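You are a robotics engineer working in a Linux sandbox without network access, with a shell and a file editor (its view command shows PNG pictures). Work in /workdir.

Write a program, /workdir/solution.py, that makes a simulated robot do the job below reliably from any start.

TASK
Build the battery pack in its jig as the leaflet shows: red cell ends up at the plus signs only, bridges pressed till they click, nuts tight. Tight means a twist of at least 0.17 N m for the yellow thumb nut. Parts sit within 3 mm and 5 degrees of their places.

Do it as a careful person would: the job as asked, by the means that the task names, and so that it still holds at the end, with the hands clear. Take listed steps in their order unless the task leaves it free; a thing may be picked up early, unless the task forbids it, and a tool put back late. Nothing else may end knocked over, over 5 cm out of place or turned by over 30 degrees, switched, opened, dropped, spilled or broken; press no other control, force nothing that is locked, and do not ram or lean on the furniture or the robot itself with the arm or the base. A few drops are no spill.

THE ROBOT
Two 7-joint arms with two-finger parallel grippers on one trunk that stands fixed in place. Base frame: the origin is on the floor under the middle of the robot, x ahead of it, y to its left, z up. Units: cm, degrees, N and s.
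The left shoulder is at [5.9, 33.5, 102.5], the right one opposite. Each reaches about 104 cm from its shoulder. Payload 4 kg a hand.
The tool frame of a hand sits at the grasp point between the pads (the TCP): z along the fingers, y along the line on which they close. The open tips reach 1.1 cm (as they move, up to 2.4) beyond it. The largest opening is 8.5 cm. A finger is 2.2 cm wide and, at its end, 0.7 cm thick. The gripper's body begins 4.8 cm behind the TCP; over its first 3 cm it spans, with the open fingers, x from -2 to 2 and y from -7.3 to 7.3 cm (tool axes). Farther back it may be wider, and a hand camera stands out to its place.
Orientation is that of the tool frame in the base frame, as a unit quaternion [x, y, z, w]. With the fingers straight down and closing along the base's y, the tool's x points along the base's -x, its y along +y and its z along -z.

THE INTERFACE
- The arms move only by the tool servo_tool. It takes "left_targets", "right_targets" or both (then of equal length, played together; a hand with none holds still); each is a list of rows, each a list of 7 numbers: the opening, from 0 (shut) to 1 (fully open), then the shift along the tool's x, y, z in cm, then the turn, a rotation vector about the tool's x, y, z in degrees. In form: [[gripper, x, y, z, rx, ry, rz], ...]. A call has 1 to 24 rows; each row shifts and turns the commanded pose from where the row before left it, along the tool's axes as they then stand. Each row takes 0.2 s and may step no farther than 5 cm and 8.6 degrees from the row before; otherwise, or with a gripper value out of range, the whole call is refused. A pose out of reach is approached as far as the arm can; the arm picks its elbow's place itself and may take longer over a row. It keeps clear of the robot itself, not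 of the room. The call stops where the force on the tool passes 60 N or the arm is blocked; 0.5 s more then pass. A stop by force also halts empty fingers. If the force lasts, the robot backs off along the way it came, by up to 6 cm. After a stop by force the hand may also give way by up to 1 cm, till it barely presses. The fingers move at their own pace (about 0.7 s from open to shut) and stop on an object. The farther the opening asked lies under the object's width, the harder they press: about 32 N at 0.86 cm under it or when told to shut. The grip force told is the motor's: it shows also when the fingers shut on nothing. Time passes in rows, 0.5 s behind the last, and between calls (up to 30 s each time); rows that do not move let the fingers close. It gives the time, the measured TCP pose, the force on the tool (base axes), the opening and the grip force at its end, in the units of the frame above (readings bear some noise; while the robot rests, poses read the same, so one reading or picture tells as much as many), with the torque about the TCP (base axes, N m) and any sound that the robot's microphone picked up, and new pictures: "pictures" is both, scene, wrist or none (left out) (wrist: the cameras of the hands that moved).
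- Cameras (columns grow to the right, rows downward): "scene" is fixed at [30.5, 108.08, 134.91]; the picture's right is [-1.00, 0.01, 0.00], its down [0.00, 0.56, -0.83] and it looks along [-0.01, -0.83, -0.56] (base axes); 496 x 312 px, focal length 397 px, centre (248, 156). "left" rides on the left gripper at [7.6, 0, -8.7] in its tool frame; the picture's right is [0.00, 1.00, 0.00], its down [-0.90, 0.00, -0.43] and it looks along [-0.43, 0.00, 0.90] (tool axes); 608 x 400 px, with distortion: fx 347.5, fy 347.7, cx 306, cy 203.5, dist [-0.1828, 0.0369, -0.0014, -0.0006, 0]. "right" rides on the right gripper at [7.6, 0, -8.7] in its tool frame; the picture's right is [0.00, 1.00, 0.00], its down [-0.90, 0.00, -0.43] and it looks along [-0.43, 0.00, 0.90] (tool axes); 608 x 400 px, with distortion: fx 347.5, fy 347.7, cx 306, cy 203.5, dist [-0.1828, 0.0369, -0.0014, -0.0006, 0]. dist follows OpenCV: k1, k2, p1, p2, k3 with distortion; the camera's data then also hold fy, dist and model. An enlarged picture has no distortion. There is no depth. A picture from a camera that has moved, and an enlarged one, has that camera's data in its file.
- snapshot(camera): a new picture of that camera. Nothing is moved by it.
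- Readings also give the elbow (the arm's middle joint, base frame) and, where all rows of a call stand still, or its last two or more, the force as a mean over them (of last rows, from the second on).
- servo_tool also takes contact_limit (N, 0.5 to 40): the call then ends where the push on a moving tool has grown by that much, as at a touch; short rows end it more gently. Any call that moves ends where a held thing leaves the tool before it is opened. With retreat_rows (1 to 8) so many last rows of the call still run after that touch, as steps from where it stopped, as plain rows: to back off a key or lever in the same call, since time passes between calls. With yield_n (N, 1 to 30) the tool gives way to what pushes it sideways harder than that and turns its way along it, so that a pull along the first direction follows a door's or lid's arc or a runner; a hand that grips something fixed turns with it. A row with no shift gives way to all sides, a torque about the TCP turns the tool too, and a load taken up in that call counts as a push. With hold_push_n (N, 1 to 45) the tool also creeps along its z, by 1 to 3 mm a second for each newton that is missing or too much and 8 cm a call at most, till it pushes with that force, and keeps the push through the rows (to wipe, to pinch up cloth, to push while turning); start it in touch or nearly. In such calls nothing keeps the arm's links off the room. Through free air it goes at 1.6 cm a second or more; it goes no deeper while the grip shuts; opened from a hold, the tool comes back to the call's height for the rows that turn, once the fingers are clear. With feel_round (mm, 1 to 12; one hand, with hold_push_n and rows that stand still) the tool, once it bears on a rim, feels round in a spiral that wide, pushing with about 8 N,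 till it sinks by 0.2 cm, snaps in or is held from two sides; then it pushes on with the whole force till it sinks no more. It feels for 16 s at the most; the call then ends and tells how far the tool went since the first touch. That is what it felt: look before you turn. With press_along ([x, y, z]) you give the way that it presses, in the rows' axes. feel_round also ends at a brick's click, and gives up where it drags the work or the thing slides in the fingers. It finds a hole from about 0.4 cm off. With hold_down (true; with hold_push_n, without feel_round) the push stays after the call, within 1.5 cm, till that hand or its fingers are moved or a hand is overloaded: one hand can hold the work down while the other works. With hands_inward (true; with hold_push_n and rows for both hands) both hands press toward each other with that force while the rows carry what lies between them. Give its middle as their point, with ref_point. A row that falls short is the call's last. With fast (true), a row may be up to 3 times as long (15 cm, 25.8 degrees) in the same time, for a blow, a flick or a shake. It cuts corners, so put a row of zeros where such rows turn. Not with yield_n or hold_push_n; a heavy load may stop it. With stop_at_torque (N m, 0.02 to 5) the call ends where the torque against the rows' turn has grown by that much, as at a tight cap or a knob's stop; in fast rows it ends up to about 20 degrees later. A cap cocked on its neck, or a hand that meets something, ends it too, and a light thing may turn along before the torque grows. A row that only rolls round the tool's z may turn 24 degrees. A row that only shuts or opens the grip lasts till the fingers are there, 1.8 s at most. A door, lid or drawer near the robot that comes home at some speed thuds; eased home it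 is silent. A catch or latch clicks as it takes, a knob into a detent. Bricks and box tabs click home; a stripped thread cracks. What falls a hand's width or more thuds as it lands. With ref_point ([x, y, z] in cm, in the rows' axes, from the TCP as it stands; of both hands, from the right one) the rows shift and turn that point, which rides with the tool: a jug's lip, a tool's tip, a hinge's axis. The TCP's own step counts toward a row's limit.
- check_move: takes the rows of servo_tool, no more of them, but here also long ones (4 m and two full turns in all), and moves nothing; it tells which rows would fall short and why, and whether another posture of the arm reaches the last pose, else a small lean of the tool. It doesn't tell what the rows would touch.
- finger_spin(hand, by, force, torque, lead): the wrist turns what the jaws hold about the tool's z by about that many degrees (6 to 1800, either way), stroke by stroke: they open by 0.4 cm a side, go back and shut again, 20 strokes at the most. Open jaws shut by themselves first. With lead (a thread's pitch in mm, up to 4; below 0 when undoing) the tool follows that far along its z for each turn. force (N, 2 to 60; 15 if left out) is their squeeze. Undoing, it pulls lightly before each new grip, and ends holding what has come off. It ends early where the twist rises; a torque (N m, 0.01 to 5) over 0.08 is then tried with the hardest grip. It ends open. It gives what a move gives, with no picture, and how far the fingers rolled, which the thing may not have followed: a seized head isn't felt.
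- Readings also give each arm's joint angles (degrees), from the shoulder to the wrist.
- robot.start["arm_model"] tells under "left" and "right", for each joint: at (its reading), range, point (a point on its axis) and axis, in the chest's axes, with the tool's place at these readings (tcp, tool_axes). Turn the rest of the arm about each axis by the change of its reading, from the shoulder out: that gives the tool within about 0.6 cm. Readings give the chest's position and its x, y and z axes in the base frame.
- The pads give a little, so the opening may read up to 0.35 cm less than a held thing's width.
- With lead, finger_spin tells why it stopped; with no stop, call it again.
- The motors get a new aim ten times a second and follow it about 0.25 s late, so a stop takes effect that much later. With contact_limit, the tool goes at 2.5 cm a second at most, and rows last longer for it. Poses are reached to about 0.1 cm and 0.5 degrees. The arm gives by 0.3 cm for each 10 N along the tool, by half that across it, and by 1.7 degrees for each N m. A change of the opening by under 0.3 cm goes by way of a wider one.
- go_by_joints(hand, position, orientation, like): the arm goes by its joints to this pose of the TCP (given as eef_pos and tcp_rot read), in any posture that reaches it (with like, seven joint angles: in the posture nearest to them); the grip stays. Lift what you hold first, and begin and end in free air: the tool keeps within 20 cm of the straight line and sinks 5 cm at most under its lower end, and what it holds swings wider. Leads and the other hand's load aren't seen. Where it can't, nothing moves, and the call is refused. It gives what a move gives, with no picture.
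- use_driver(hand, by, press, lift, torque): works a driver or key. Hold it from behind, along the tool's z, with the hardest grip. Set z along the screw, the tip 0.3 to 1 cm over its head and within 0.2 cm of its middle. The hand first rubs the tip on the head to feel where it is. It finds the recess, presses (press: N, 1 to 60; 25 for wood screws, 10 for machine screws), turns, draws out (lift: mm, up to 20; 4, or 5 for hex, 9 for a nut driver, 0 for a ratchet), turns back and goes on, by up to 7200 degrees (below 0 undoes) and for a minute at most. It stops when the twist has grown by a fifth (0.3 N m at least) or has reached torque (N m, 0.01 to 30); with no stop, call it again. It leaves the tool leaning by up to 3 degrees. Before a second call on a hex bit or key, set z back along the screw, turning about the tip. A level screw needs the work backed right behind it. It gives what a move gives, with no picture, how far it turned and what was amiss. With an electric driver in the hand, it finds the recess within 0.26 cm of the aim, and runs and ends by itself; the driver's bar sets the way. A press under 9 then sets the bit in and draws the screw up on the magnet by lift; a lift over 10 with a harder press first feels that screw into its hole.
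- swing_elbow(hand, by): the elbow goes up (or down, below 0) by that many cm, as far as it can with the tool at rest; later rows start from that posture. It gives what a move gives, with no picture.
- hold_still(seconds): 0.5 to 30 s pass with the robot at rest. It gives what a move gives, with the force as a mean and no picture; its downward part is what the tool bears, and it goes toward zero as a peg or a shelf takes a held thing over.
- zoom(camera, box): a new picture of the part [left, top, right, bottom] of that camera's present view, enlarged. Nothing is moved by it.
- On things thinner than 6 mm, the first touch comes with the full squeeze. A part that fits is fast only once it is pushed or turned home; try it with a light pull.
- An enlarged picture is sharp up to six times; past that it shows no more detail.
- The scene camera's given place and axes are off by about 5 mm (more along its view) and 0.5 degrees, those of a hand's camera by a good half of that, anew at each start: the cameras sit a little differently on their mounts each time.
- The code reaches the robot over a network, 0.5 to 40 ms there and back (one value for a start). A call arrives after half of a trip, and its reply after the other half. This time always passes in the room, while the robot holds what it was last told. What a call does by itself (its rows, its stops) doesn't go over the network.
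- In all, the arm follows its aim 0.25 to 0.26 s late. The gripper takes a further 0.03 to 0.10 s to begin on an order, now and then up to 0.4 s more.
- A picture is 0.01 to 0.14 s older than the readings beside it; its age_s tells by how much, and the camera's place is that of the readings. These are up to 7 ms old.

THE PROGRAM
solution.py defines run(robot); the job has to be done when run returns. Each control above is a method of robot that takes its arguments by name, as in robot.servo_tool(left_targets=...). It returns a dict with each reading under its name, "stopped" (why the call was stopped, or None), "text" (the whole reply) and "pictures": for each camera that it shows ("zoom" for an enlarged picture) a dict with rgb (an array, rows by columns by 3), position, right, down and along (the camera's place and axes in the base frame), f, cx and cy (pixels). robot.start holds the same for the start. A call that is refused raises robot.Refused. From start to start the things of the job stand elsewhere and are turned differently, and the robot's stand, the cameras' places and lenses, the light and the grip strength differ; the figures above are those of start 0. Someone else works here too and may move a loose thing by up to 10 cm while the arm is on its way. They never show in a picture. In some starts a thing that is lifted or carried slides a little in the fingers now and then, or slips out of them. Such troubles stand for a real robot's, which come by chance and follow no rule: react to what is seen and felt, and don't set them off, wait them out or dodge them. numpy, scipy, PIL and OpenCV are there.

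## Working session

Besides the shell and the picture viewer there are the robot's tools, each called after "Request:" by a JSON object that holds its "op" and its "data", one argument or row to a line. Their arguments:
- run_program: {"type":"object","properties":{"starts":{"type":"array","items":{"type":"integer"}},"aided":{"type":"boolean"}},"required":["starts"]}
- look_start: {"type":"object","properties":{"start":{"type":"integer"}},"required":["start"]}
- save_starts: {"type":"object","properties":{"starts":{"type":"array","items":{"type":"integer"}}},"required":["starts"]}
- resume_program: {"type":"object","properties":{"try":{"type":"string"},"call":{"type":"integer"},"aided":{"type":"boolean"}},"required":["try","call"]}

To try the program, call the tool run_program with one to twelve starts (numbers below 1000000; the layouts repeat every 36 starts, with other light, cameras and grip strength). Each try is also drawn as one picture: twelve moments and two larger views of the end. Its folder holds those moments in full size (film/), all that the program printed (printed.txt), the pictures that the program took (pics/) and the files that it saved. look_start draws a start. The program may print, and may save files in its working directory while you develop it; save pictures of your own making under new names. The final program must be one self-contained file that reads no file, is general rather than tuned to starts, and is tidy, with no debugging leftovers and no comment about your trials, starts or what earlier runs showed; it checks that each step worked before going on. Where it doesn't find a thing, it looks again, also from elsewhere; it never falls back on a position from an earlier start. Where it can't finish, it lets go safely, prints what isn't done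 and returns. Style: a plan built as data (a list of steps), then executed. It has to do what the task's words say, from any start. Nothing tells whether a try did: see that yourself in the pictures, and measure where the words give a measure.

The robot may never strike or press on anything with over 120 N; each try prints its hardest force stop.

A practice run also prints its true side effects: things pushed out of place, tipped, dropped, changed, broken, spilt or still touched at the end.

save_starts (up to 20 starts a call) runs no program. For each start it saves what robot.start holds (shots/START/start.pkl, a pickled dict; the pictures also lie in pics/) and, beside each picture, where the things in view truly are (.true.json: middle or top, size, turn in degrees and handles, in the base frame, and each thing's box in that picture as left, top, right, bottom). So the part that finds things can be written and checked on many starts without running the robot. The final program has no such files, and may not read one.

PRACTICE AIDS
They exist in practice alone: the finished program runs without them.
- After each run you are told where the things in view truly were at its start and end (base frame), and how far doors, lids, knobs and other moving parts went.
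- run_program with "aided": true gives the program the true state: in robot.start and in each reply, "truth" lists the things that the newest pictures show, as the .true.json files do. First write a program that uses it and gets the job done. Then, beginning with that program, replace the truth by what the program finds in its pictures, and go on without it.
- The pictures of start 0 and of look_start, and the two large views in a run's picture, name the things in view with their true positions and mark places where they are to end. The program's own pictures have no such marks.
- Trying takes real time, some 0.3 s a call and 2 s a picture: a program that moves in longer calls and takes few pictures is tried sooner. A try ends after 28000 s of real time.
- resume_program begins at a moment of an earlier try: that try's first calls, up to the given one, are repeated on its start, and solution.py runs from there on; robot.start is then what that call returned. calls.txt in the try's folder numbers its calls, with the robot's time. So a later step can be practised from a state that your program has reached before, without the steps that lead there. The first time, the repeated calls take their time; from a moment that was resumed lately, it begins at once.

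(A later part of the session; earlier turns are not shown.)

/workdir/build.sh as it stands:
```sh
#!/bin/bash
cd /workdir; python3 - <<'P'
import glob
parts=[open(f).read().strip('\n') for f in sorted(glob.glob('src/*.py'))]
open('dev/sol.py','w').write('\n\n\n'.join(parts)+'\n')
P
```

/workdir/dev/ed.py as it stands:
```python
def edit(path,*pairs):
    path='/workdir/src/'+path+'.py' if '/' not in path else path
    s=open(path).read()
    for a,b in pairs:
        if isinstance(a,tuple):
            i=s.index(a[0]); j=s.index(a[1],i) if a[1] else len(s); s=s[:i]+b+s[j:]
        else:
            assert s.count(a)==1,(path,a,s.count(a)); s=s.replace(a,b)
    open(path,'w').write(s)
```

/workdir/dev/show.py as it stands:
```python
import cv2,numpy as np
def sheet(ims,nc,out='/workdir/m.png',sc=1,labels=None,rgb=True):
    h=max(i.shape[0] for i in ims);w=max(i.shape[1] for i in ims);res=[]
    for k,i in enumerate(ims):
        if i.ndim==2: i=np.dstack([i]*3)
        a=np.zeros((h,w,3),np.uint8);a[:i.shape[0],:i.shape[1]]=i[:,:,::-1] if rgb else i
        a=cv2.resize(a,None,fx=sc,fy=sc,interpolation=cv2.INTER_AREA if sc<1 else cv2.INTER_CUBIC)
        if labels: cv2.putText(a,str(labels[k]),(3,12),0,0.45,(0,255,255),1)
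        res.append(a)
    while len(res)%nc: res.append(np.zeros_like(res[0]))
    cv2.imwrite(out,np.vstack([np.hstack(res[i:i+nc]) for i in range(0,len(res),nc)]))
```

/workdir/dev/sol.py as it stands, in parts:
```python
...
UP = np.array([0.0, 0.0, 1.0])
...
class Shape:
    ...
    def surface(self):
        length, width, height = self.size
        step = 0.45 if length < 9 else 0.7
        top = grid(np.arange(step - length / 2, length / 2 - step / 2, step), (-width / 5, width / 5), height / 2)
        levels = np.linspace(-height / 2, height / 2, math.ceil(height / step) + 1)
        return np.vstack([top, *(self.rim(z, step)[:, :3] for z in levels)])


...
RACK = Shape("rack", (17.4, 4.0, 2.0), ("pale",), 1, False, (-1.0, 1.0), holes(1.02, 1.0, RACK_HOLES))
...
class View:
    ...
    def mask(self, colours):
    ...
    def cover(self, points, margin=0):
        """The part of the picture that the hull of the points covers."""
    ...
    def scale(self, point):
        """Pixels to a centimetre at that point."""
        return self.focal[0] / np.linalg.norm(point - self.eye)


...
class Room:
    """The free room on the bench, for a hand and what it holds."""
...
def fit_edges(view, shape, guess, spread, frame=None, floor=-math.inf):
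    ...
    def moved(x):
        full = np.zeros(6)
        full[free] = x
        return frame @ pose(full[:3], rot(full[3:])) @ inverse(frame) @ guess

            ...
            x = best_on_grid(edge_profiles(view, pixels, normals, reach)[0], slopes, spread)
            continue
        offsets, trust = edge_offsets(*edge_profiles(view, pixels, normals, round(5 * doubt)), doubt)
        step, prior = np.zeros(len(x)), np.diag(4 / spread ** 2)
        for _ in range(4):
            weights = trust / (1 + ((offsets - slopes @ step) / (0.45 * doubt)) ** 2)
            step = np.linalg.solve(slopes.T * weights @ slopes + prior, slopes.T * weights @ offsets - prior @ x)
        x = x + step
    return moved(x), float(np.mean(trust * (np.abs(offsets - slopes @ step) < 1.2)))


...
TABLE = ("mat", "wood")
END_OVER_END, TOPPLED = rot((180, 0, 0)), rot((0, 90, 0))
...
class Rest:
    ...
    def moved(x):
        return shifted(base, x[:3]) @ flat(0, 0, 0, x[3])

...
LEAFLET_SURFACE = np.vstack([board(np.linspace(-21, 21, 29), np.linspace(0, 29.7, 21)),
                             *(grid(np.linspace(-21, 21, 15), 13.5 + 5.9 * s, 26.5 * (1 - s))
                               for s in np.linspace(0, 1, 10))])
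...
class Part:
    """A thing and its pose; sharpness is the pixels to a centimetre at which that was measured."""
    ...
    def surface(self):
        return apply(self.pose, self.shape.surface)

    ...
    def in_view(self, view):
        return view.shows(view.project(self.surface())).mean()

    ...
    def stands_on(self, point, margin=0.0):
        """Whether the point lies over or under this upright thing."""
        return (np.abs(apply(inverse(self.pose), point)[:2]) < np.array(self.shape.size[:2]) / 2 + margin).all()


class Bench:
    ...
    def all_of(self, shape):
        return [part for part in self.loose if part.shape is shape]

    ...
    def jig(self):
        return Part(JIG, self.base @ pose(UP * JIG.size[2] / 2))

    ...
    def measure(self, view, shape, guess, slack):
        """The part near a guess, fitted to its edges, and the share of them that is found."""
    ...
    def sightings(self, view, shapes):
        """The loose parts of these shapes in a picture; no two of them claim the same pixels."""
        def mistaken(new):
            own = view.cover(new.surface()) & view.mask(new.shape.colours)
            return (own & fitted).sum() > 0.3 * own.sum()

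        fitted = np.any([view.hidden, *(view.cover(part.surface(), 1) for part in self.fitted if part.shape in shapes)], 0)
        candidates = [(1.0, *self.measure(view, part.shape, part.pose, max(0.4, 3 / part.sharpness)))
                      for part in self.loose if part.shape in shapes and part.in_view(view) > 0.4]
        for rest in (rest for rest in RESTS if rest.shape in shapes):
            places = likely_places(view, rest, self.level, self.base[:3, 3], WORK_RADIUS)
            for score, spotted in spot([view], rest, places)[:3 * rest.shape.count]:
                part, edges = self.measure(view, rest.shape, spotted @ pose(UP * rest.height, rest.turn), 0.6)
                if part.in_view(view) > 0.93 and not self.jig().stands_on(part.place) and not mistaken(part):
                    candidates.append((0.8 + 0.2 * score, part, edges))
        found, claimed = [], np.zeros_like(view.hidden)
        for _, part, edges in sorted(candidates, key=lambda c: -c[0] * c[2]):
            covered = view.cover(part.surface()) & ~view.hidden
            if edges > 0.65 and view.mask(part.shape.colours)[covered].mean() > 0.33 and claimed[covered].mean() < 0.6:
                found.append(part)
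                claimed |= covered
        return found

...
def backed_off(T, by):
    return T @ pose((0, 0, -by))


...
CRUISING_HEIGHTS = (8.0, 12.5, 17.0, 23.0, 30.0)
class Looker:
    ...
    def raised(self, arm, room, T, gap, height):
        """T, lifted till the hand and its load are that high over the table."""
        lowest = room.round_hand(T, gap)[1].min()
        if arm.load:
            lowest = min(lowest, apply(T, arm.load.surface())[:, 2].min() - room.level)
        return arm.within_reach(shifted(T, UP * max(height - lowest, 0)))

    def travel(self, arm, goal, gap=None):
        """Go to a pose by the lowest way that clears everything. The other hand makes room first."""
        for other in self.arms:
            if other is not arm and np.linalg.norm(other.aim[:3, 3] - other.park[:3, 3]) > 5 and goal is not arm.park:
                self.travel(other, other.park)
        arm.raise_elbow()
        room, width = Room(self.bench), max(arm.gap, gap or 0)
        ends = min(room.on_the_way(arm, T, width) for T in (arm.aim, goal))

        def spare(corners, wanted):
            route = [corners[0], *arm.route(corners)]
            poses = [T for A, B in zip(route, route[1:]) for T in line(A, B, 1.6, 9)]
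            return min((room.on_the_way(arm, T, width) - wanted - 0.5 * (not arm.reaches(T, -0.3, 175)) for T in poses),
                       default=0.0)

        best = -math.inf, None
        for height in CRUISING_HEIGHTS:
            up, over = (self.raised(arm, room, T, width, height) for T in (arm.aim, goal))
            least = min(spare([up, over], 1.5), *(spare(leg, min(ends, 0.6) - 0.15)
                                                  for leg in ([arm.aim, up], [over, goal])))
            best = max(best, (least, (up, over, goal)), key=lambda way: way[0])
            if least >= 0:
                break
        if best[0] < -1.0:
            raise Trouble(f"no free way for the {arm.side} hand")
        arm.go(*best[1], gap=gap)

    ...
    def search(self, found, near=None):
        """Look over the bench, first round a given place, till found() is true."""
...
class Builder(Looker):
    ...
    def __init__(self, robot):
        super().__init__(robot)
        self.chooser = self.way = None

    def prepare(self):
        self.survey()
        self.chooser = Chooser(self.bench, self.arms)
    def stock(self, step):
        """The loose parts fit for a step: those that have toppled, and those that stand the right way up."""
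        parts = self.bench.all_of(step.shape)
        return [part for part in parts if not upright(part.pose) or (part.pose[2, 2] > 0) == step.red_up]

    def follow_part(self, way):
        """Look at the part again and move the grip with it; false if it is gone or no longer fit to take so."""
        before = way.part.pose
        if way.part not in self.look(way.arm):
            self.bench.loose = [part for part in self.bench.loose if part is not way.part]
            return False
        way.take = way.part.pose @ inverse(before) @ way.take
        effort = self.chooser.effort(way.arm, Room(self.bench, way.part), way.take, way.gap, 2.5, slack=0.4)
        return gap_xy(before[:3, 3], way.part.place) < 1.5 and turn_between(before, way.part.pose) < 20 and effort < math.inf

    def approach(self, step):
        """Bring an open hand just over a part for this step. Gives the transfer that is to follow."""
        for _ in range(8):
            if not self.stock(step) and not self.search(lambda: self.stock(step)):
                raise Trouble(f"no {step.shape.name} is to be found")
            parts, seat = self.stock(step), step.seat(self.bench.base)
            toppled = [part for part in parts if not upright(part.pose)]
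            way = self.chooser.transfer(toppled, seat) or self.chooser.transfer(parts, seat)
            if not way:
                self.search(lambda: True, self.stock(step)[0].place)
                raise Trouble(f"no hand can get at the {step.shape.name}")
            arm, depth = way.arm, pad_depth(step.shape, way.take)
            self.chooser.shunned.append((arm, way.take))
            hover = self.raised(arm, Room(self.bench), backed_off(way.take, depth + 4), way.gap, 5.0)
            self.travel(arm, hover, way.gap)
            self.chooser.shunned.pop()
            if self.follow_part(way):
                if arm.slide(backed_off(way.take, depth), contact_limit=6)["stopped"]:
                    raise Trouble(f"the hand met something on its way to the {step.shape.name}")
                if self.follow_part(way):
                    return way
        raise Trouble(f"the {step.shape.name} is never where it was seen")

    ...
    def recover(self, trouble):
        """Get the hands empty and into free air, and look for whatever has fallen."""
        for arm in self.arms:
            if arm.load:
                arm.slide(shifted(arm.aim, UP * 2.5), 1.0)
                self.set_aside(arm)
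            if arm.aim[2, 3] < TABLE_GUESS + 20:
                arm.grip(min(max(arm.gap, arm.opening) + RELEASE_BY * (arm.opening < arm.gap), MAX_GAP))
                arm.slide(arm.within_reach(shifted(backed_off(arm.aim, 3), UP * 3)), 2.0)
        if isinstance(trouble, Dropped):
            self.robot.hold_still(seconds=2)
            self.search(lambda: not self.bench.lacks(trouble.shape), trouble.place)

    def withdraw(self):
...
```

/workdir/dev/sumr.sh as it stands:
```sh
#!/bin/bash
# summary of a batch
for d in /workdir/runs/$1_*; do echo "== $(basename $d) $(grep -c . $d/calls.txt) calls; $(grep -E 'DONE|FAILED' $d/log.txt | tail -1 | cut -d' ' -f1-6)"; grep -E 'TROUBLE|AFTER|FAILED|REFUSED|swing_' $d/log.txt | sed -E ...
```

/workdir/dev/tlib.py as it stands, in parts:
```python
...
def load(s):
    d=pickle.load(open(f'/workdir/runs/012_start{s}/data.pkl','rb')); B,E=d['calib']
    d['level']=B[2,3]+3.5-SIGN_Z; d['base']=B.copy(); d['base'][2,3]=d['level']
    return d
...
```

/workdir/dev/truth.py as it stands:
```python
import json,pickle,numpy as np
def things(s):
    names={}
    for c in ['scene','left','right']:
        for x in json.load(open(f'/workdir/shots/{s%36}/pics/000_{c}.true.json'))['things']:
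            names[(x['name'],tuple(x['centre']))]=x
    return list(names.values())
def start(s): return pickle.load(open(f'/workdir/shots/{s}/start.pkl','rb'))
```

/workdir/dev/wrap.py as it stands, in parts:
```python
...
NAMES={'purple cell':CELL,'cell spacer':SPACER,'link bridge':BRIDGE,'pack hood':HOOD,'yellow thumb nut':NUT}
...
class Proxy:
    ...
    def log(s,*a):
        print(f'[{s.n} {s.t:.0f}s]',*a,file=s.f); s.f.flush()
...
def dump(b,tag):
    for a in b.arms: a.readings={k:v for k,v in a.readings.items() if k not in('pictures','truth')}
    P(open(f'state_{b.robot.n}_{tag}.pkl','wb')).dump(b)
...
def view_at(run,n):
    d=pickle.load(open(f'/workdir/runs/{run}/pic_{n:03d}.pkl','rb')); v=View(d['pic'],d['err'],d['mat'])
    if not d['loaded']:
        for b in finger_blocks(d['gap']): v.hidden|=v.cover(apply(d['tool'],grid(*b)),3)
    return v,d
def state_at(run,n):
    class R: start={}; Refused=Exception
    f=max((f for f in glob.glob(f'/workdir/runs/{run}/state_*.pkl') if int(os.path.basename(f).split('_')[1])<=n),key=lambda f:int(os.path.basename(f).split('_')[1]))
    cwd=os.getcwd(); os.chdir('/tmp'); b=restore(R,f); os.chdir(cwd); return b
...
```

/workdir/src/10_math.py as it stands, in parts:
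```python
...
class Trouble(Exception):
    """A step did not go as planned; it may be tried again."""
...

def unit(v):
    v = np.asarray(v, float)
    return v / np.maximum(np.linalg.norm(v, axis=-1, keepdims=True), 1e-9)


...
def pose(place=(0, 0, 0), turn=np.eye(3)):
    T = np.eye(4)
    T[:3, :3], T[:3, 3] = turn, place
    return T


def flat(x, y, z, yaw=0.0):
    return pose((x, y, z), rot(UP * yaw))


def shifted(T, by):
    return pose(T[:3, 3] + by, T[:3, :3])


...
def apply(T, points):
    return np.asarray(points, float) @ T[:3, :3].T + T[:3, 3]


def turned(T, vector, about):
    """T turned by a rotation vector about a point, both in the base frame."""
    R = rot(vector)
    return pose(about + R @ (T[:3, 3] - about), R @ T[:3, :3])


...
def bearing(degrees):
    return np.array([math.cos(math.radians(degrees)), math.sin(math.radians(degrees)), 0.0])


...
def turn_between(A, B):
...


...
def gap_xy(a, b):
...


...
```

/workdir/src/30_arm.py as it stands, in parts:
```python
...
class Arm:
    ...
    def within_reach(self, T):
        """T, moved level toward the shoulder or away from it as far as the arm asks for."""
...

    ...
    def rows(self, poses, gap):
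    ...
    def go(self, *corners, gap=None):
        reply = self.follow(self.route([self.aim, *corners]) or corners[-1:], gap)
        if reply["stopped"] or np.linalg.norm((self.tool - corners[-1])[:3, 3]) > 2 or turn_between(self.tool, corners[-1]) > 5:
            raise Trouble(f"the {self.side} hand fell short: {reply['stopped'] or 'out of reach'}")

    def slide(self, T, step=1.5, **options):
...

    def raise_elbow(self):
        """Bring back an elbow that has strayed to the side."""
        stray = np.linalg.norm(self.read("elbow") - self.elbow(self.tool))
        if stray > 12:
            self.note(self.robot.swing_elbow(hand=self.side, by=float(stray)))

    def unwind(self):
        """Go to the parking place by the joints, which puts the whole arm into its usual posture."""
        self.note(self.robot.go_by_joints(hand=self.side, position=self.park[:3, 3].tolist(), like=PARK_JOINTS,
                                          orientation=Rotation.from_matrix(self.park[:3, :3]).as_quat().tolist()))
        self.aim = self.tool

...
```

```bash
cd /workdir; cat > dev/gate.py <<'E'
import sys; sys.path.insert(0,'/workdir/dev')
from wrap import *
rng=np.random.default_rng(0); rows=[]
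for run in sorted(glob.glob('/workdir/runs/'+sys.argv[1]+'_*')):
    run=os.path.basename(run); b=state_at(run,10**4); bench=b.bench; racks=bench.all_of(RACK)
    fs=sorted(glob.glob(f'/workdir/runs/{run}/pic_*.pkl'))
    for f in fs[::1 if len(fs)<110 else 2]:
        n=int(f[-7:-4]); v,d=view_at(run,n)
        if d['loaded'] or n<35: continue
        if bench.leaflet is not None: v.hidden|=v.cover(apply(bench.leaflet,LEAFLET_SURFACE))
        for t in d['truth']:
            sh=NAMES.get(t['name'])
            if not sh or t['foot_top_z'][0]>74.8 or 10<t['tilt']<170: continue
            T=flat(*t['centre'],t['yaw']+(90 if t['size'][1]>t['size'][0] else 0))@pose(turn=np.eye(3) if t['tilt']<90 else END_OVER_END)
            if Part(sh,T).in_view(v)<0.4: continue
            for kind in (1,0):
                G=T
                if not kind:
                    G=turned(shifted(T,bearing(rng.uniform(0,360))*rng.uniform(4,12)),UP*rng.uniform(0,180),T[:3,3])
                    if Part(sh,G).in_view(v)<0.4 or any(u['name']==t['name'] and gap_xy(u['centre'],G[:3,3])<2.5 for u in d['truth']): continue
                p,e=bench.measure(v,sh,G,0.4)
                c=v.cover(p.surface())&~v.hidden
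                rows.append((run,n,sh.name,kind,e,v.mask(sh.colours)[c].mean(),v.mask(TABLE)[c].mean(),v.scale(p.place),p.in_view(v),gap_xy(p.place,G[:3,3])))
pickle.dump(rows,open('/tmp/gate.pkl','wb'))
for name in ('cell','spacer','bridge','hood','nut'):
    for kind in (1,0):
        a=np.array([r[4:] for r in rows if r[2]==name and r[3]==kind and r[7]>12])
        print(name,kind,len(a),'e',np.percentile(a[:,0],(1,5,25,50,95,99,100)),'col',np.percentile(a[:,1],(0,1,5,50,95,99)),'tab',np.percentile(a[:,2],(1,5,50,95,99,100)))
E
./build.sh; time python3 dev/gate.py 017
```

```text
cell 1 187 e [0.   0.74 0.92 0.95 1.   1.   1.  ] col [0.11 0.16 0.25 0.53 0.8  0.86] tab [0.   0.   0.   0.01 0.04 0.04]
cell 0 121 e [0.   0.   0.02 0.08 0.24 0.31 0.33] col [0.   0.   0.   0.   0.01 0.05] tab [0.02 0.1  0.94 1.   1.   1.  ]
spacer 1 37 e [0.6  0.67 0.89 0.99 1.   1.   1.  ] col [0.3  0.3  0.32 0.58 0.68 0.68] tab [0.05 0.05 0.1  0.18 0.19 0.2 ]
spacer 0 33 e [0.01 0.02 0.07 0.1  0.23 0.29 0.3 ] col [0.   0.   0.   0.13 0.33 0.38] tab [0.06 0.19 0.54 0.96 1.   1.  ]
bridge 1 190 e [0.69 0.75 0.85 0.93 1.   1.   1.  ] col [0.05 0.07 0.1  0.87 0.95 0.96] tab [0.01 0.02 0.07 0.59 0.62 0.73]
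bridge 0 126 e [0.   0.   0.   0.   0.28 0.4  0.6 ] col [0.   0.   0.   0.   0.04 0.1 ] tab [0.   0.07 0.96 1.   1.   1.  ]
hood 1 57 e [0.76 0.77 0.93 0.99 1.   1.   1.  ] col [0.74 0.75 0.79 0.91 0.95 0.95] tab [0.01 0.01 0.04 0.09 0.09 0.1 ]
hood 0 37 e [0.05 0.06 0.09 0.15 0.29 0.34 0.35] col [0.   0.   0.   0.27 0.54 0.82] tab [0.09 0.16 0.62 0.88 0.9  0.91]
nut 1 81 e [0.61 0.81 0.87 0.95 1.   1.   1.  ] col [0.   0.42 0.78 0.88 0.95 0.96] tab [0.   0.   0.02 0.07 0.13 0.14]
nut 0 42 e [0.   0.   0.   0.   0.4  0.44 0.46] col [0.   0.   0.   0.   0.04 0.24] tab [0. 0. 1. 1. 1. 1.]
real	0m21.968s
user	0m29.676s
sys	0m0.603s
```

```bash
cd /workdir; cat > dev/gate2.py <<'E'
import sys; sys.path.insert(0,'/workdir/dev')
from wrap import *
from show import sheet
rows=pickle.load(open('/tmp/gate.pkl','rb'))
ims=[];lab=[];seen={}
for r in rows:
    if r[3]==1 and r[7]>9 and (r[5]<0.35 or r[4]<0.66):
        k=(r[0],r[2]); seen[k]=seen.get(k,0)+1
        if seen[k]>2: continue
        v,d=view_at(r[0],r[1])
        best=None
        for t in d['truth']:
            sh=NAMES.get(t['name'])
            if sh and sh.name==r[2] and t['foot_top_z'][0]<74.8:
                T=flat(*t['centre'],t['yaw']+(90 if t['size'][1]>t['size'][0] else 0))
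                if abs(v.scale(T[:3,3])-r[7])<0.3 and abs(Part(sh,T).in_view(v)-r[8])<0.15: best=Part(sh,T)
        if not best: continue
        c=v.cover(best.surface())&~v.hidden; ys,xs=np.nonzero(c)
        cx,cy=int(xs.mean()),int(ys.mean()); R=max(np.ptp(xs),np.ptp(ys))//2+15
        im=cv2.getRectSubPix(v.rgb,(int(2*R),int(2*R)),(cx,cy)); ims.append(cv2.resize(im,(150,150))); lab.append(f'{r[0][9:]}/{r[1]} {r[4]:.2f} {r[5]:.2f}')
        h=v.hsv[c]; print(lab[-1],r[2],'H',np.percentile(h[:,0],(20,50,80)).round(),'S',np.percentile(h[:,1],(20,50,80)),'V',np.percentile(h[:,2],(20,50,80)))
sheet(ims[:32],8,labels=lab)
E
python3 dev/gate2.py
```

```text
0/38 0.96 0.32 cell H [ 85. 269. 274.] S [0.05 0.21 0.28] V [0.55 0.67 1.41]
0/54 0.91 0.20 cell H [201. 254. 263.] S [0.11 0.16 0.25] V [0.8  1.26 2.13]
0/159 0.97 0.18 bridge H [24. 25. 33.] S [0.17 0.37 0.46] V [1.76 1.89 1.92]
0/175 0.94 0.19 bridge H [24. 25. 33.] S [0.17 0.37 0.46] V [1.73 1.89 1.92]
0/264 0.86 0.30 spacer H [108. 144. 177.] S [0.04 0.05 0.1 ] V [0.42 0.83 1.22]
0/282 0.93 0.30 spacer H [107. 144. 177.] S [0.04 0.05 0.11] V [0.42 0.81 1.21]
1/50 0.88 0.25 cell H [207. 255. 260.] S [0.08 0.18 0.29] V [1.11 1.66 2.72]
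1/50 0.96 0.33 cell H [207. 221. 260.] S [0.18 0.18 0.37] V [1.46 2.45 2.72]
1/147 0.15 0.02 nut H [158. 166. 172.] S [0.03 0.04 0.04] V [1.04 1.08 1.1 ]
1/252 0.00 0.00 nut H [179. 180. 180.] S [0.61 0.62 0.62] V [0.7  0.72 0.73]
11/68 0.60 0.74 cell H [244. 258. 260.] S [0.07 0.43 0.5 ] V [0.63 0.7  0.97]
11/98 0.92 0.27 cell H [ 72. 261. 266.] S [0.05 0.15 0.32] V [0.75 0.93 1.03]
2/36 0.98 0.34 cell H [164. 259. 264.] S [0.04 0.18 0.3 ] V [0.76 1.13 1.86]
2/36 0.97 0.30 cell H [164. 259. 264.] S [0.04 0.18 0.3 ] V [0.76 1.13 1.86]
20/35 0.00 0.43 cell H [ 79. 262. 265.] S [0.05 0.13 0.41] V [0.68 0.85 1.96]
20/68 0.83 0.21 cell H [208. 255. 265.] S [0.14 0.16 0.26] V [0.72 1.15 2.83]
20/134 0.59 0.51 spacer H [131. 161. 181.] S [0.03 0.04 0.11] V [0.47 1.01 1.4 ]
20/174 0.63 0.50 spacer H [129. 162. 183.] S [0.03 0.04 0.11] V [0.46 0.98 1.38]
20/292 0.61 0.95 bridge H [21. 23. 25.] S [0.74 0.8  0.85] V [0.63 0.82 0.93]
3/35 1.00 0.20 cell H [207. 257. 270.] S [0.07 0.13 0.25] V [0.98 1.28 2.62]
3/35 0.99 0.29 cell H [207. 235. 264.] S [0.13 0.13 0.35] V [1.23 1.77 2.62]
3/143 0.45 0.00 nut H [157. 169. 181.] S [0.04 0.04 0.05] V [0.61 1.02 1.17]
3/159 0.40 0.00 nut H [178. 221. 254.] S [0.04 0.08 0.22] V [0.38 0.68 1.08]
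4/51 0.85 0.28 cell H [202. 249. 261.] S [0.07 0.16 0.32] V [1.35 1.84 2.18]
4/63 0.00 0.50 cell H [ 87. 260. 265.] S [0.05 0.24 0.36] V [0.53 0.67 1.54]
4/150 0.85 0.15 bridge H [29. 33. 36.] S [0.33 0.38 0.49] V [1.37 1.45 1.46]
4/185 0.84 0.10 bridge H [29. 33. 59.] S [0.18 0.29 0.46] V [1.31 1.36 1.37]
7/65 0.59 0.69 cell H [ 80. 260. 262.] S [0.06 0.4  0.47] V [0.72 0.76 1.31]
7/98 0.87 0.27 cell H [ 69. 262. 265.] S [0.07 0.17 0.34] V [0.73 0.89 0.98]
7/144 0.20 0.00 nut H [139. 156. 262.] S [0.03 0.04 0.16] V [0.4  0.69 0.9 ]
7/149 0.65 0.95 bridge H [19. 20. 24.] S [0.67 0.72 0.78] V [0.73 0.98 1.37]
7/214 0.21 0.00 nut H [174. 177. 178.] S [0.43 0.57 0.6 ] V [0.54 0.58 0.62]
```

View /workdir/m.png

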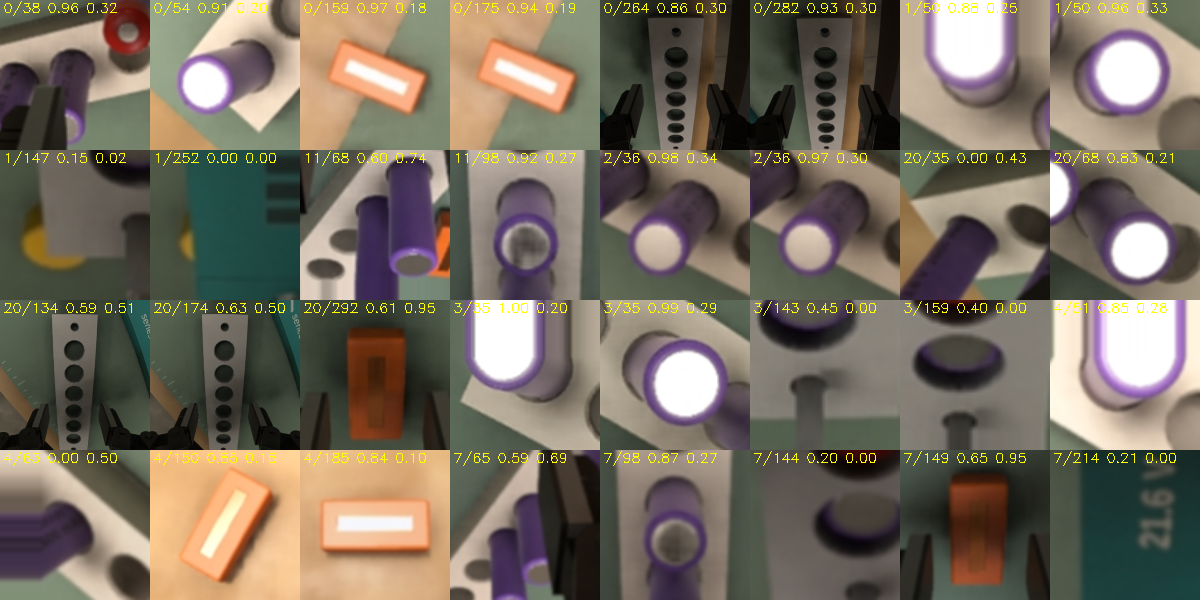

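```bash
cd /workdir; dev/sumr.sh 017 330 6 | grep -v swing; dev/sumr.sh 015 330 4 | grep -v swing; grep -h -B1 'TROUBLE.*slipped' runs/01[3-7]*/log.txt | cut -c1-330 | grep -v TROUBLE
```

```text
== 017_start0 585 calls; [585 930s] DONE withdraw real 1459
[264 423s] TROUBLE the spacer is never where it was seen
== 017_start1 465 calls; [465 822s] DONE withdraw real 1280
== 017_start11 376 calls; [376 606s] DONE withdraw real 916
== 017_start2 422 calls; [422 695s] DONE withdraw real 1056
[138 219s] TROUBLE the spacer slipped out of the fingers
[143 225s] AFTER DROP spacer [ 37.42 -19.01 79.22] [(acer,[37.3,-19.1,74.7],-2.0,0)] lacks 0
[234 368s] TROUBLE the hood slipped out of the fingers
[239 374s] AFTER DROP hood [ 55.32 -23.25 89.53] [(hood,[54.3,-27.3,75.1],-170.0,0)] lacks 0
== 017_start20 494 calls; [494 894s] DONE withdraw real 1427
== 017_start3 373 calls; [373 610s] DONE withdraw real 886
== 017_start4 736 calls; [736 1541s] DONE withdraw real 1925
[282 538s] TROUBLE the bridge is never where it was seen
[374 736s] TROUBLE the bridge is never where it was seen
[465 937s] TROUBLE the bridge is never where it was seen
== 017_start7 382 calls; [382 670s] DONE withdraw real 1039
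== 015_start0 133 calls; [115 210s] DONE 4 real 261
[79 159s] TROUBLE cell,red end down,at minus sign 1 the left hand fell short: out of reach
[123 222s] TROUBLE cell,red end down,at minus sign 3 no hand can get at the cell
[127 228s] TROUBLE cell,red end down,at minus sign 3 no hand can get at the cell
[131 234s] TROUBLE cell,red end down,at minus sign 3 no hand can get at the cell
== 015_start11 92 calls; [62 103s] DONE 1 real 160
[72 116s] TROUBLE cell,red end up,at plus sign 3 the cell slipped out of the right hand
[77 128s] AFTER DROP [33.32 18.86 93.53] [([26.3,36.1,74.9],123.0,90,[73.6,76.2]),([37.5,19.0,77.8],-90.0,180,[74.6,81.1]),([50.5,2.2,78.5],-1.0,0,[75.3,81.8]),([37.5,13.4,77.8],-90.0,180,[74.6,81.1]),([50.5,-2.4,78.5],-147.0,0,[75.3,81.8]),([37.5,10.6,77.8],-90.0,180,[74.6,81.1])] found 0
[81 140s] TROUBLE cell,red end up,at plus sign 3 the right hand fell short: out of reach
[90 157s] TROUBLE cell,red end up,at plus sign 3 no hand can get at the cell
== 015_start12 258 calls; [258 385s] DONE 12 real 563
== 015_start20 172 calls; [147 230s] DONE 6 real 301
[172 260s] TROUBLE bridge 1 clicked in the bridge wont go home
== 015_start3 221 calls; [193 302s] DONE 8 real 403
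[221 383s] TROUBLE bridge 3 clicked in the bridge wont go home
== 015_start7 220 calls; [131 208s] DONE 5 real 285
[65 110s] TROUBLE cell,red end up,at plus sign 3 no hand can get at the cell
[212 363s] TROUBLE spacer over the cells the right hand fell short: out of reach
[215 367s] TROUBLE spacer over the cells the right hand fell short: out of reach
[218 371s] TROUBLE spacer over the cells the right hand fell short: out of reach
[72 116s] put>travel>go r servo_ 20  [33.32, 18.86, 93.53] F [3.7, -3.0, 0.2] M [0.2, 0.37, 0.0] g 0.0 20.2 stopped in row 8 (right hand): the held thing left the tool; the commanded pose is now the measured one
--
[138 219s] PRINT Trouble: the spacer slipped out of the fingers.
--
[234 368s] PRINT Trouble: the hood slipped out of the fingers.
```

```bash
cd /workdir; for o in 0.06 0.03; do sed -i -E "s/np.log\(colours \+ [0-9.]+\)/np.log(colours + $o)/" src/40_fit.py; ./build.sh; echo $o; python3 dev/gate.py 017 | cut -d'c' -f1-3 | sed 's/ col.*//'; done
```

```text
0.06
cell 1 187 e [0.   0.78 0.92 0.95 1.   1.   1.  ]
cell 0 121 e [0.   0.   0.03 0.09 0.23 0.33 0.34]
spacer 1 37 e [0.61 0.67 0.89 0.99 1.   1.   1.  ]
spacer 0 33 e [0.01 0.03 0.08 0.12 0.24 0.31 0.33]
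bridge 1 190 e [0.69 0.74 0.86 0.94 1.   1.   1.  ]
bridge 0 126 e [0.   0.   0.   0.01 0.31 0.42 0.6 ]
hood 1 57 e [0.76 0.77 0.93 0.99 1.   1.   1.  ]
hood 0 37 e [0.06 0.06 0.11 0.16 0.3  0.35 0.36]
nut 1 81 e [0.6  0.82 0.88 0.95 1.   1.   1.  ]
nut 0 42 e [0.   0.   0.   0.   0.41 0.46 0.47]
0.03
cell 1 187 e [0.   0.76 0.92 0.95 1.   1.   1.  ]
cell 0 121 e [0.   0.   0.03 0.09 0.23 0.32 0.37]
spacer 1 37 e [0.61 0.67 0.89 0.99 1.   1.   1.  ]
spacer 0 33 e [0.01 0.03 0.07 0.12 0.25 0.32 0.33]
bridge 1 190 e [0.71 0.75 0.87 0.94 1.   1.   1.  ]
bridge 0 126 e [0.   0.   0.   0.01 0.3  0.44 0.6 ]
hood 1 57 e [0.76 0.77 0.93 1.   1.   1.   1.  ]
hood 0 37 e [0.05 0.07 0.11 0.16 0.31 0.37 0.38]
nut 1 81 e [0.61 0.82 0.87 0.95 1.   1.   1.  ]
nut 0 42 e [0.   0.   0.   0.   0.45 0.45 0.46]
```

```bash
cd /workdir; grep -h 'DONE withdraw' runs/017*/log.txt | cut -d' ' -f7-; grep -c swing runs/017*/log.txt | tr '\n' ' '; grep -h -A1 swing runs/017_start1/log.txt | cut -c1-300 | head -6; grep -h -B3 -A3 'left the tool' runs/014_start11/log.txt runs/017_start2/log.txt | cut -c1-200; cat runs/017_start2/printed.txt | tail -5; ls runs/017_start2 | grep -v pkl
```

```text
[[-8, 20, 57, 84, -17, 85, 19], [-19, 18, 39, 82, -11, 84, 12]]
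[[-24, 16, 31, 83, -9, 84, 10], [-26, 16, 28, 83, -8, 83, 9]]
[[-33, 15, 20, 83, -5, 83, 6], [-19, 18, 40, 83, -11, 84, 12]]
[[-30, 16, 24, 82, -7, 83, 7], [-21, 17, 37, 83, -10, 83, 12]]
[[-17, 17, 42, 84, -12, 84, 13], [-10, 20, 53, 83, -16, 85, 17]]
[[-29, 16, 25, 83, -6, 83, 7], [-14, 18, 47, 83, -14, 84, 15]]
[[-58, 16, -16, 82, 4, 83, -4], [-7, 21, 60, 83, -19, 86, 20]]
[[-32, 16, 21, 83, -6, 83, 6], [-30, 16, 24, 82, -6, 83, 7]]
runs/017_start0/log.txt:5 runs/017_start1/log.txt:2 runs/017_start11/log.txt:3 runs/017_start2/log.txt:3 runs/017_start20/log.txt:2 runs/017_start3/log.txt:1 runs/017_start4/log.txt:8 runs/017_start7/log.txt:2 [211 372s] approach>travel>raise_elbow l swing_ 0 {'by': 15.219025969168793} [64.18, 22.86, 79.13] F [0.4, 0.5, -0.2] M [-0.01, -0.02, 0.01] g 3.09 0.0 left hand out of reach, approached as far as the arm can: row 1
[212 378s] approach>travel l servo_ 24  [66.02, 23.96, 83.35] F [-0.7, 0.0, 0.2] M [0.0, 0.0, 0.01] g 3.3 0.1 
--
[463 816s] withdraw>travel>raise_elbow r swing_ 0 {'by': 15.877528370992456} [59.47, -11.9, 94.74] F [-0.3, -0.4, 0.1] M [-0.02, 0.03, 0.01] g 3.24 0.0 right hand out of reach, approached as far as the arm can: row 1
[464 821s] withdraw>travel r servo_ 24  [34.96, -63.86, 108.28] F [0.5, 0.0, 0.5] M [0.02, 0.04, -0.02] g 3.24 0.2 
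[134 209s] take>measure_load>picture snapshot right pic 40
[134 209s]    LOAD spacer fit-nominal [0.04 0.01 0.01] turn [-0.   -0.21  0.  ] edges 0.88 true-nominal [0.04 0.03 0.08] 0
[135 211s] take r servo_ 3  [33.63, -19.36, 79.36] F [0.3, -0.7, -0.6] M [0.04, 0.0, -0.02] g 3.99 24.1 right joints allow a turn about the tool's z of: [310.0, -190.0]
[136 214s] put>travel>go r servo_ 14  [43.38, -10.28, 89.46] F [0.2, 0.3, 0.6] M [0.05, -0.02, -0.01] g 0.0 20.4 right joints allow a turn about the tool's z of: [290.0, -180.0] | stopped in row 11 (r
--
[135 214s] take r servo_ 2  [37.39, -19.02, 77.86] F [0.3, -0.4, 0.1] M [0.02, -0.01, 0.0] g 5.37 0.1 
[136 215s] take r servo_ 3 {'contact_limit': 4} [37.42, -19.03, 76.68] F [-0.2, -0.3, 0.2] M [0.03, 0.02, -0.03] g 5.37 0.1 
[137 217s] take>grip r servo_ 1  [37.4, -19.02, 76.7] F [0.9, -0.5, -0.2] M [0.01, -0.04, 0.0] g 3.99 38.6 
[138 219s] take r servo_ 3  [37.42, -19.01, 79.22] F [0.9, 0.7, -0.1] M [0.03, 0.0, -0.01] g 0.01 31.3 stopped in row 3 (right hand): the held thing left the tool; the commanded pose is now the measur
[138 219s] PRINT Trouble: the spacer slipped out of the fingers.
[138 219s] TROUBLE the spacer slipped out of the fingers
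[139 220s] recover>grip r servo_ 1  [37.42, -19.01, 79.22] F [0.6, 0.0, 0.0] M [-0.03, 0.02, -0.03] g 0.97 0.1 
--
[231 362s] take r servo_ 5 {'contact_limit': 4} [56.9, -27.32, 76.95] F [0.2, 0.3, -0.2] M [-0.04, 0.01, -0.02] g 5.26 0.0 
[232 364s] take>grip r servo_ 1  [56.9, -27.33, 76.96] F [-0.8, 0.6, 1.3] M [0.01, -0.19, 0.02] g 4.02 38.3 
[233 365s] take r servo_ 3  [56.9, -27.33, 79.56] F [0.1, -1.0, -1.3] M [0.01, -0.02, -0.01] g 4.02 38.4 
[234 368s] put>travel r servo_ 18  [55.32, -23.25, 89.53] F [-0.6, 1.5, -0.2] M [-0.1, -0.04, 0.07] g 0.01 30.6 heard: thud | stopped in row 10 (right hand): the held thing left the tool; the commande
[234 368s] PRINT Trouble: the hood slipped out of the fingers.
[234 368s] TROUBLE the hood slipped out of the fingers
[235 369s] recover>grip r servo_ 1  [55.33, -23.39, 89.51] F [0.3, 0.4, -0.6] M [0.0, -0.03, 0.0] g 1.02 0.0 
The pack is built.
calls.txt
film
film.png
log.txt
pics
printed.txt
solution.py
```

```bash
cd /workdir; cat > /tmp/e.py <<'E'
import sys; sys.path.insert(0,'/workdir/dev')
from ed import edit
edit('40_fit',('np.log(colours + 0.03)','np.log(colours + 0.08)'),
 ("    return moved(x), float(np.mean(trust * (np.abs(offsets - slopes @ step) < 1.2)))",
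  "    return moved(x), float(np.mean(trust * (np.abs(offsets - slopes @ step) < max(1.2, 0.06 * view.scale(T[:3, 3])))))"))
edit('50_bench',
 ("""                if part.in_view(view) > 0.93 and not self.jig().stands_on(part.place) and not mistaken(part):
""","""                if (edges > 0.65 and part.in_view(view) > 0.93 and not self.jig().stands_on(part.place)
                        and not mistaken(part)):
"""),
 ("""            if edges > 0.65 and view.mask(part.shape.colours)[covered].mean() > 0.33 and claimed[covered].mean() < 0.6:
""","""            if edges > 0.52 and claimed[covered].mean() < 0.6 and (
                    edges > 0.7 or view.mask(part.shape.colours)[covered].mean() > 0.25):
"""))
edit('30_arm',(("    def raise_elbow","    def unwind"),""))
edit('70_looking',("        arm.raise_elbow()\n",""))
edit('80_building',
 ("""            self.bench.loose = [part for part in self.bench.loose if part is not way.part]
            return False
""","""            self.bench.loose = [part for part in self.bench.loose if part is not way.part]
            self.chooser.shunned.append((way.arm, way.take))
            return False
"""),
 ("""        for _ in range(8):
            if not self.stock(step) and not self.search(lambda: self.stock(step)):
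""","""        way = None
        for _ in range(8):
            if not self.stock(step) and not self.search(lambda: self.stock(step), way and way.part.place):
"""),
 ("""                arm.slide(arm.within_reach(shifted(backed_off(arm.aim, 3), UP * 3)), 2.0)
""","""                arm.slide(arm.within_reach(shifted(backed_off(arm.aim, 3), UP * 3)), 2.0)
            if isinstance(trouble, FellShort) and trouble.arm is arm:
                arm.slide(self.raised(arm, Room(self.bench), arm.aim, arm.gap, CRUISING_HEIGHTS[-1]), 4.0)
                arm.unwind()
"""))
edit('10_math',("def unit(v):",'''class FellShort(Trouble):
    """An arm did not get to where it was sent."""

    def __init__(self, arm, why):
        super().__init__(f"the {arm.side} hand fell short: {why}")
        self.arm = arm


def unit(v):'''))
edit('30_arm',("""        if reply["stopped"] or np.linalg.norm((self.tool - corners[-1])[:3, 3]) > 2 or turn_between(self.tool, corners[-1]) > 5:
            raise Trouble(f"the {self.side} hand fell short: {reply['stopped'] or 'out of reach'}")
""","""        miss = np.linalg.norm((self.tool - corners[-1])[:3, 3])
        if reply["stopped"] or miss > 2 or turn_between(self.tool, corners[-1]) > 5:
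            raise FellShort(self, reply["stopped"] or "out of reach")
"""))
E
python3 /tmp/e.py; ./build.sh; python3 dev/gate.py 017 | sed 's/ col.*//'; cat solution.py
```

```text
cell 1 187 e [0.   0.76 0.92 0.95 1.   1.   1.  ]
cell 0 121 e [0.   0.   0.03 0.09 0.23 0.34 0.36]
spacer 1 37 e [0.66 0.7  0.93 0.99 1.   1.   1.  ]
spacer 0 33 e [0.01 0.03 0.08 0.11 0.24 0.3  0.32]
bridge 1 190 e [0.72 0.77 0.87 0.94 1.   1.   1.  ]
bridge 0 126 e [0.   0.   0.   0.01 0.27 0.39 0.6 ]
hood 1 57 e [0.77 0.79 0.93 0.99 1.   1.   1.  ]
hood 0 37 e [0.05 0.06 0.11 0.15 0.31 0.38 0.39]
nut 1 81 e [0.69 0.84 0.91 0.96 1.   1.   1.  ]
nut 0 42 e [0.   0.   0.   0.   0.41 0.48 0.5 ]
import sys; sys.path.insert(0,'/workdir/dev')
from wrap import dev_run as run
```

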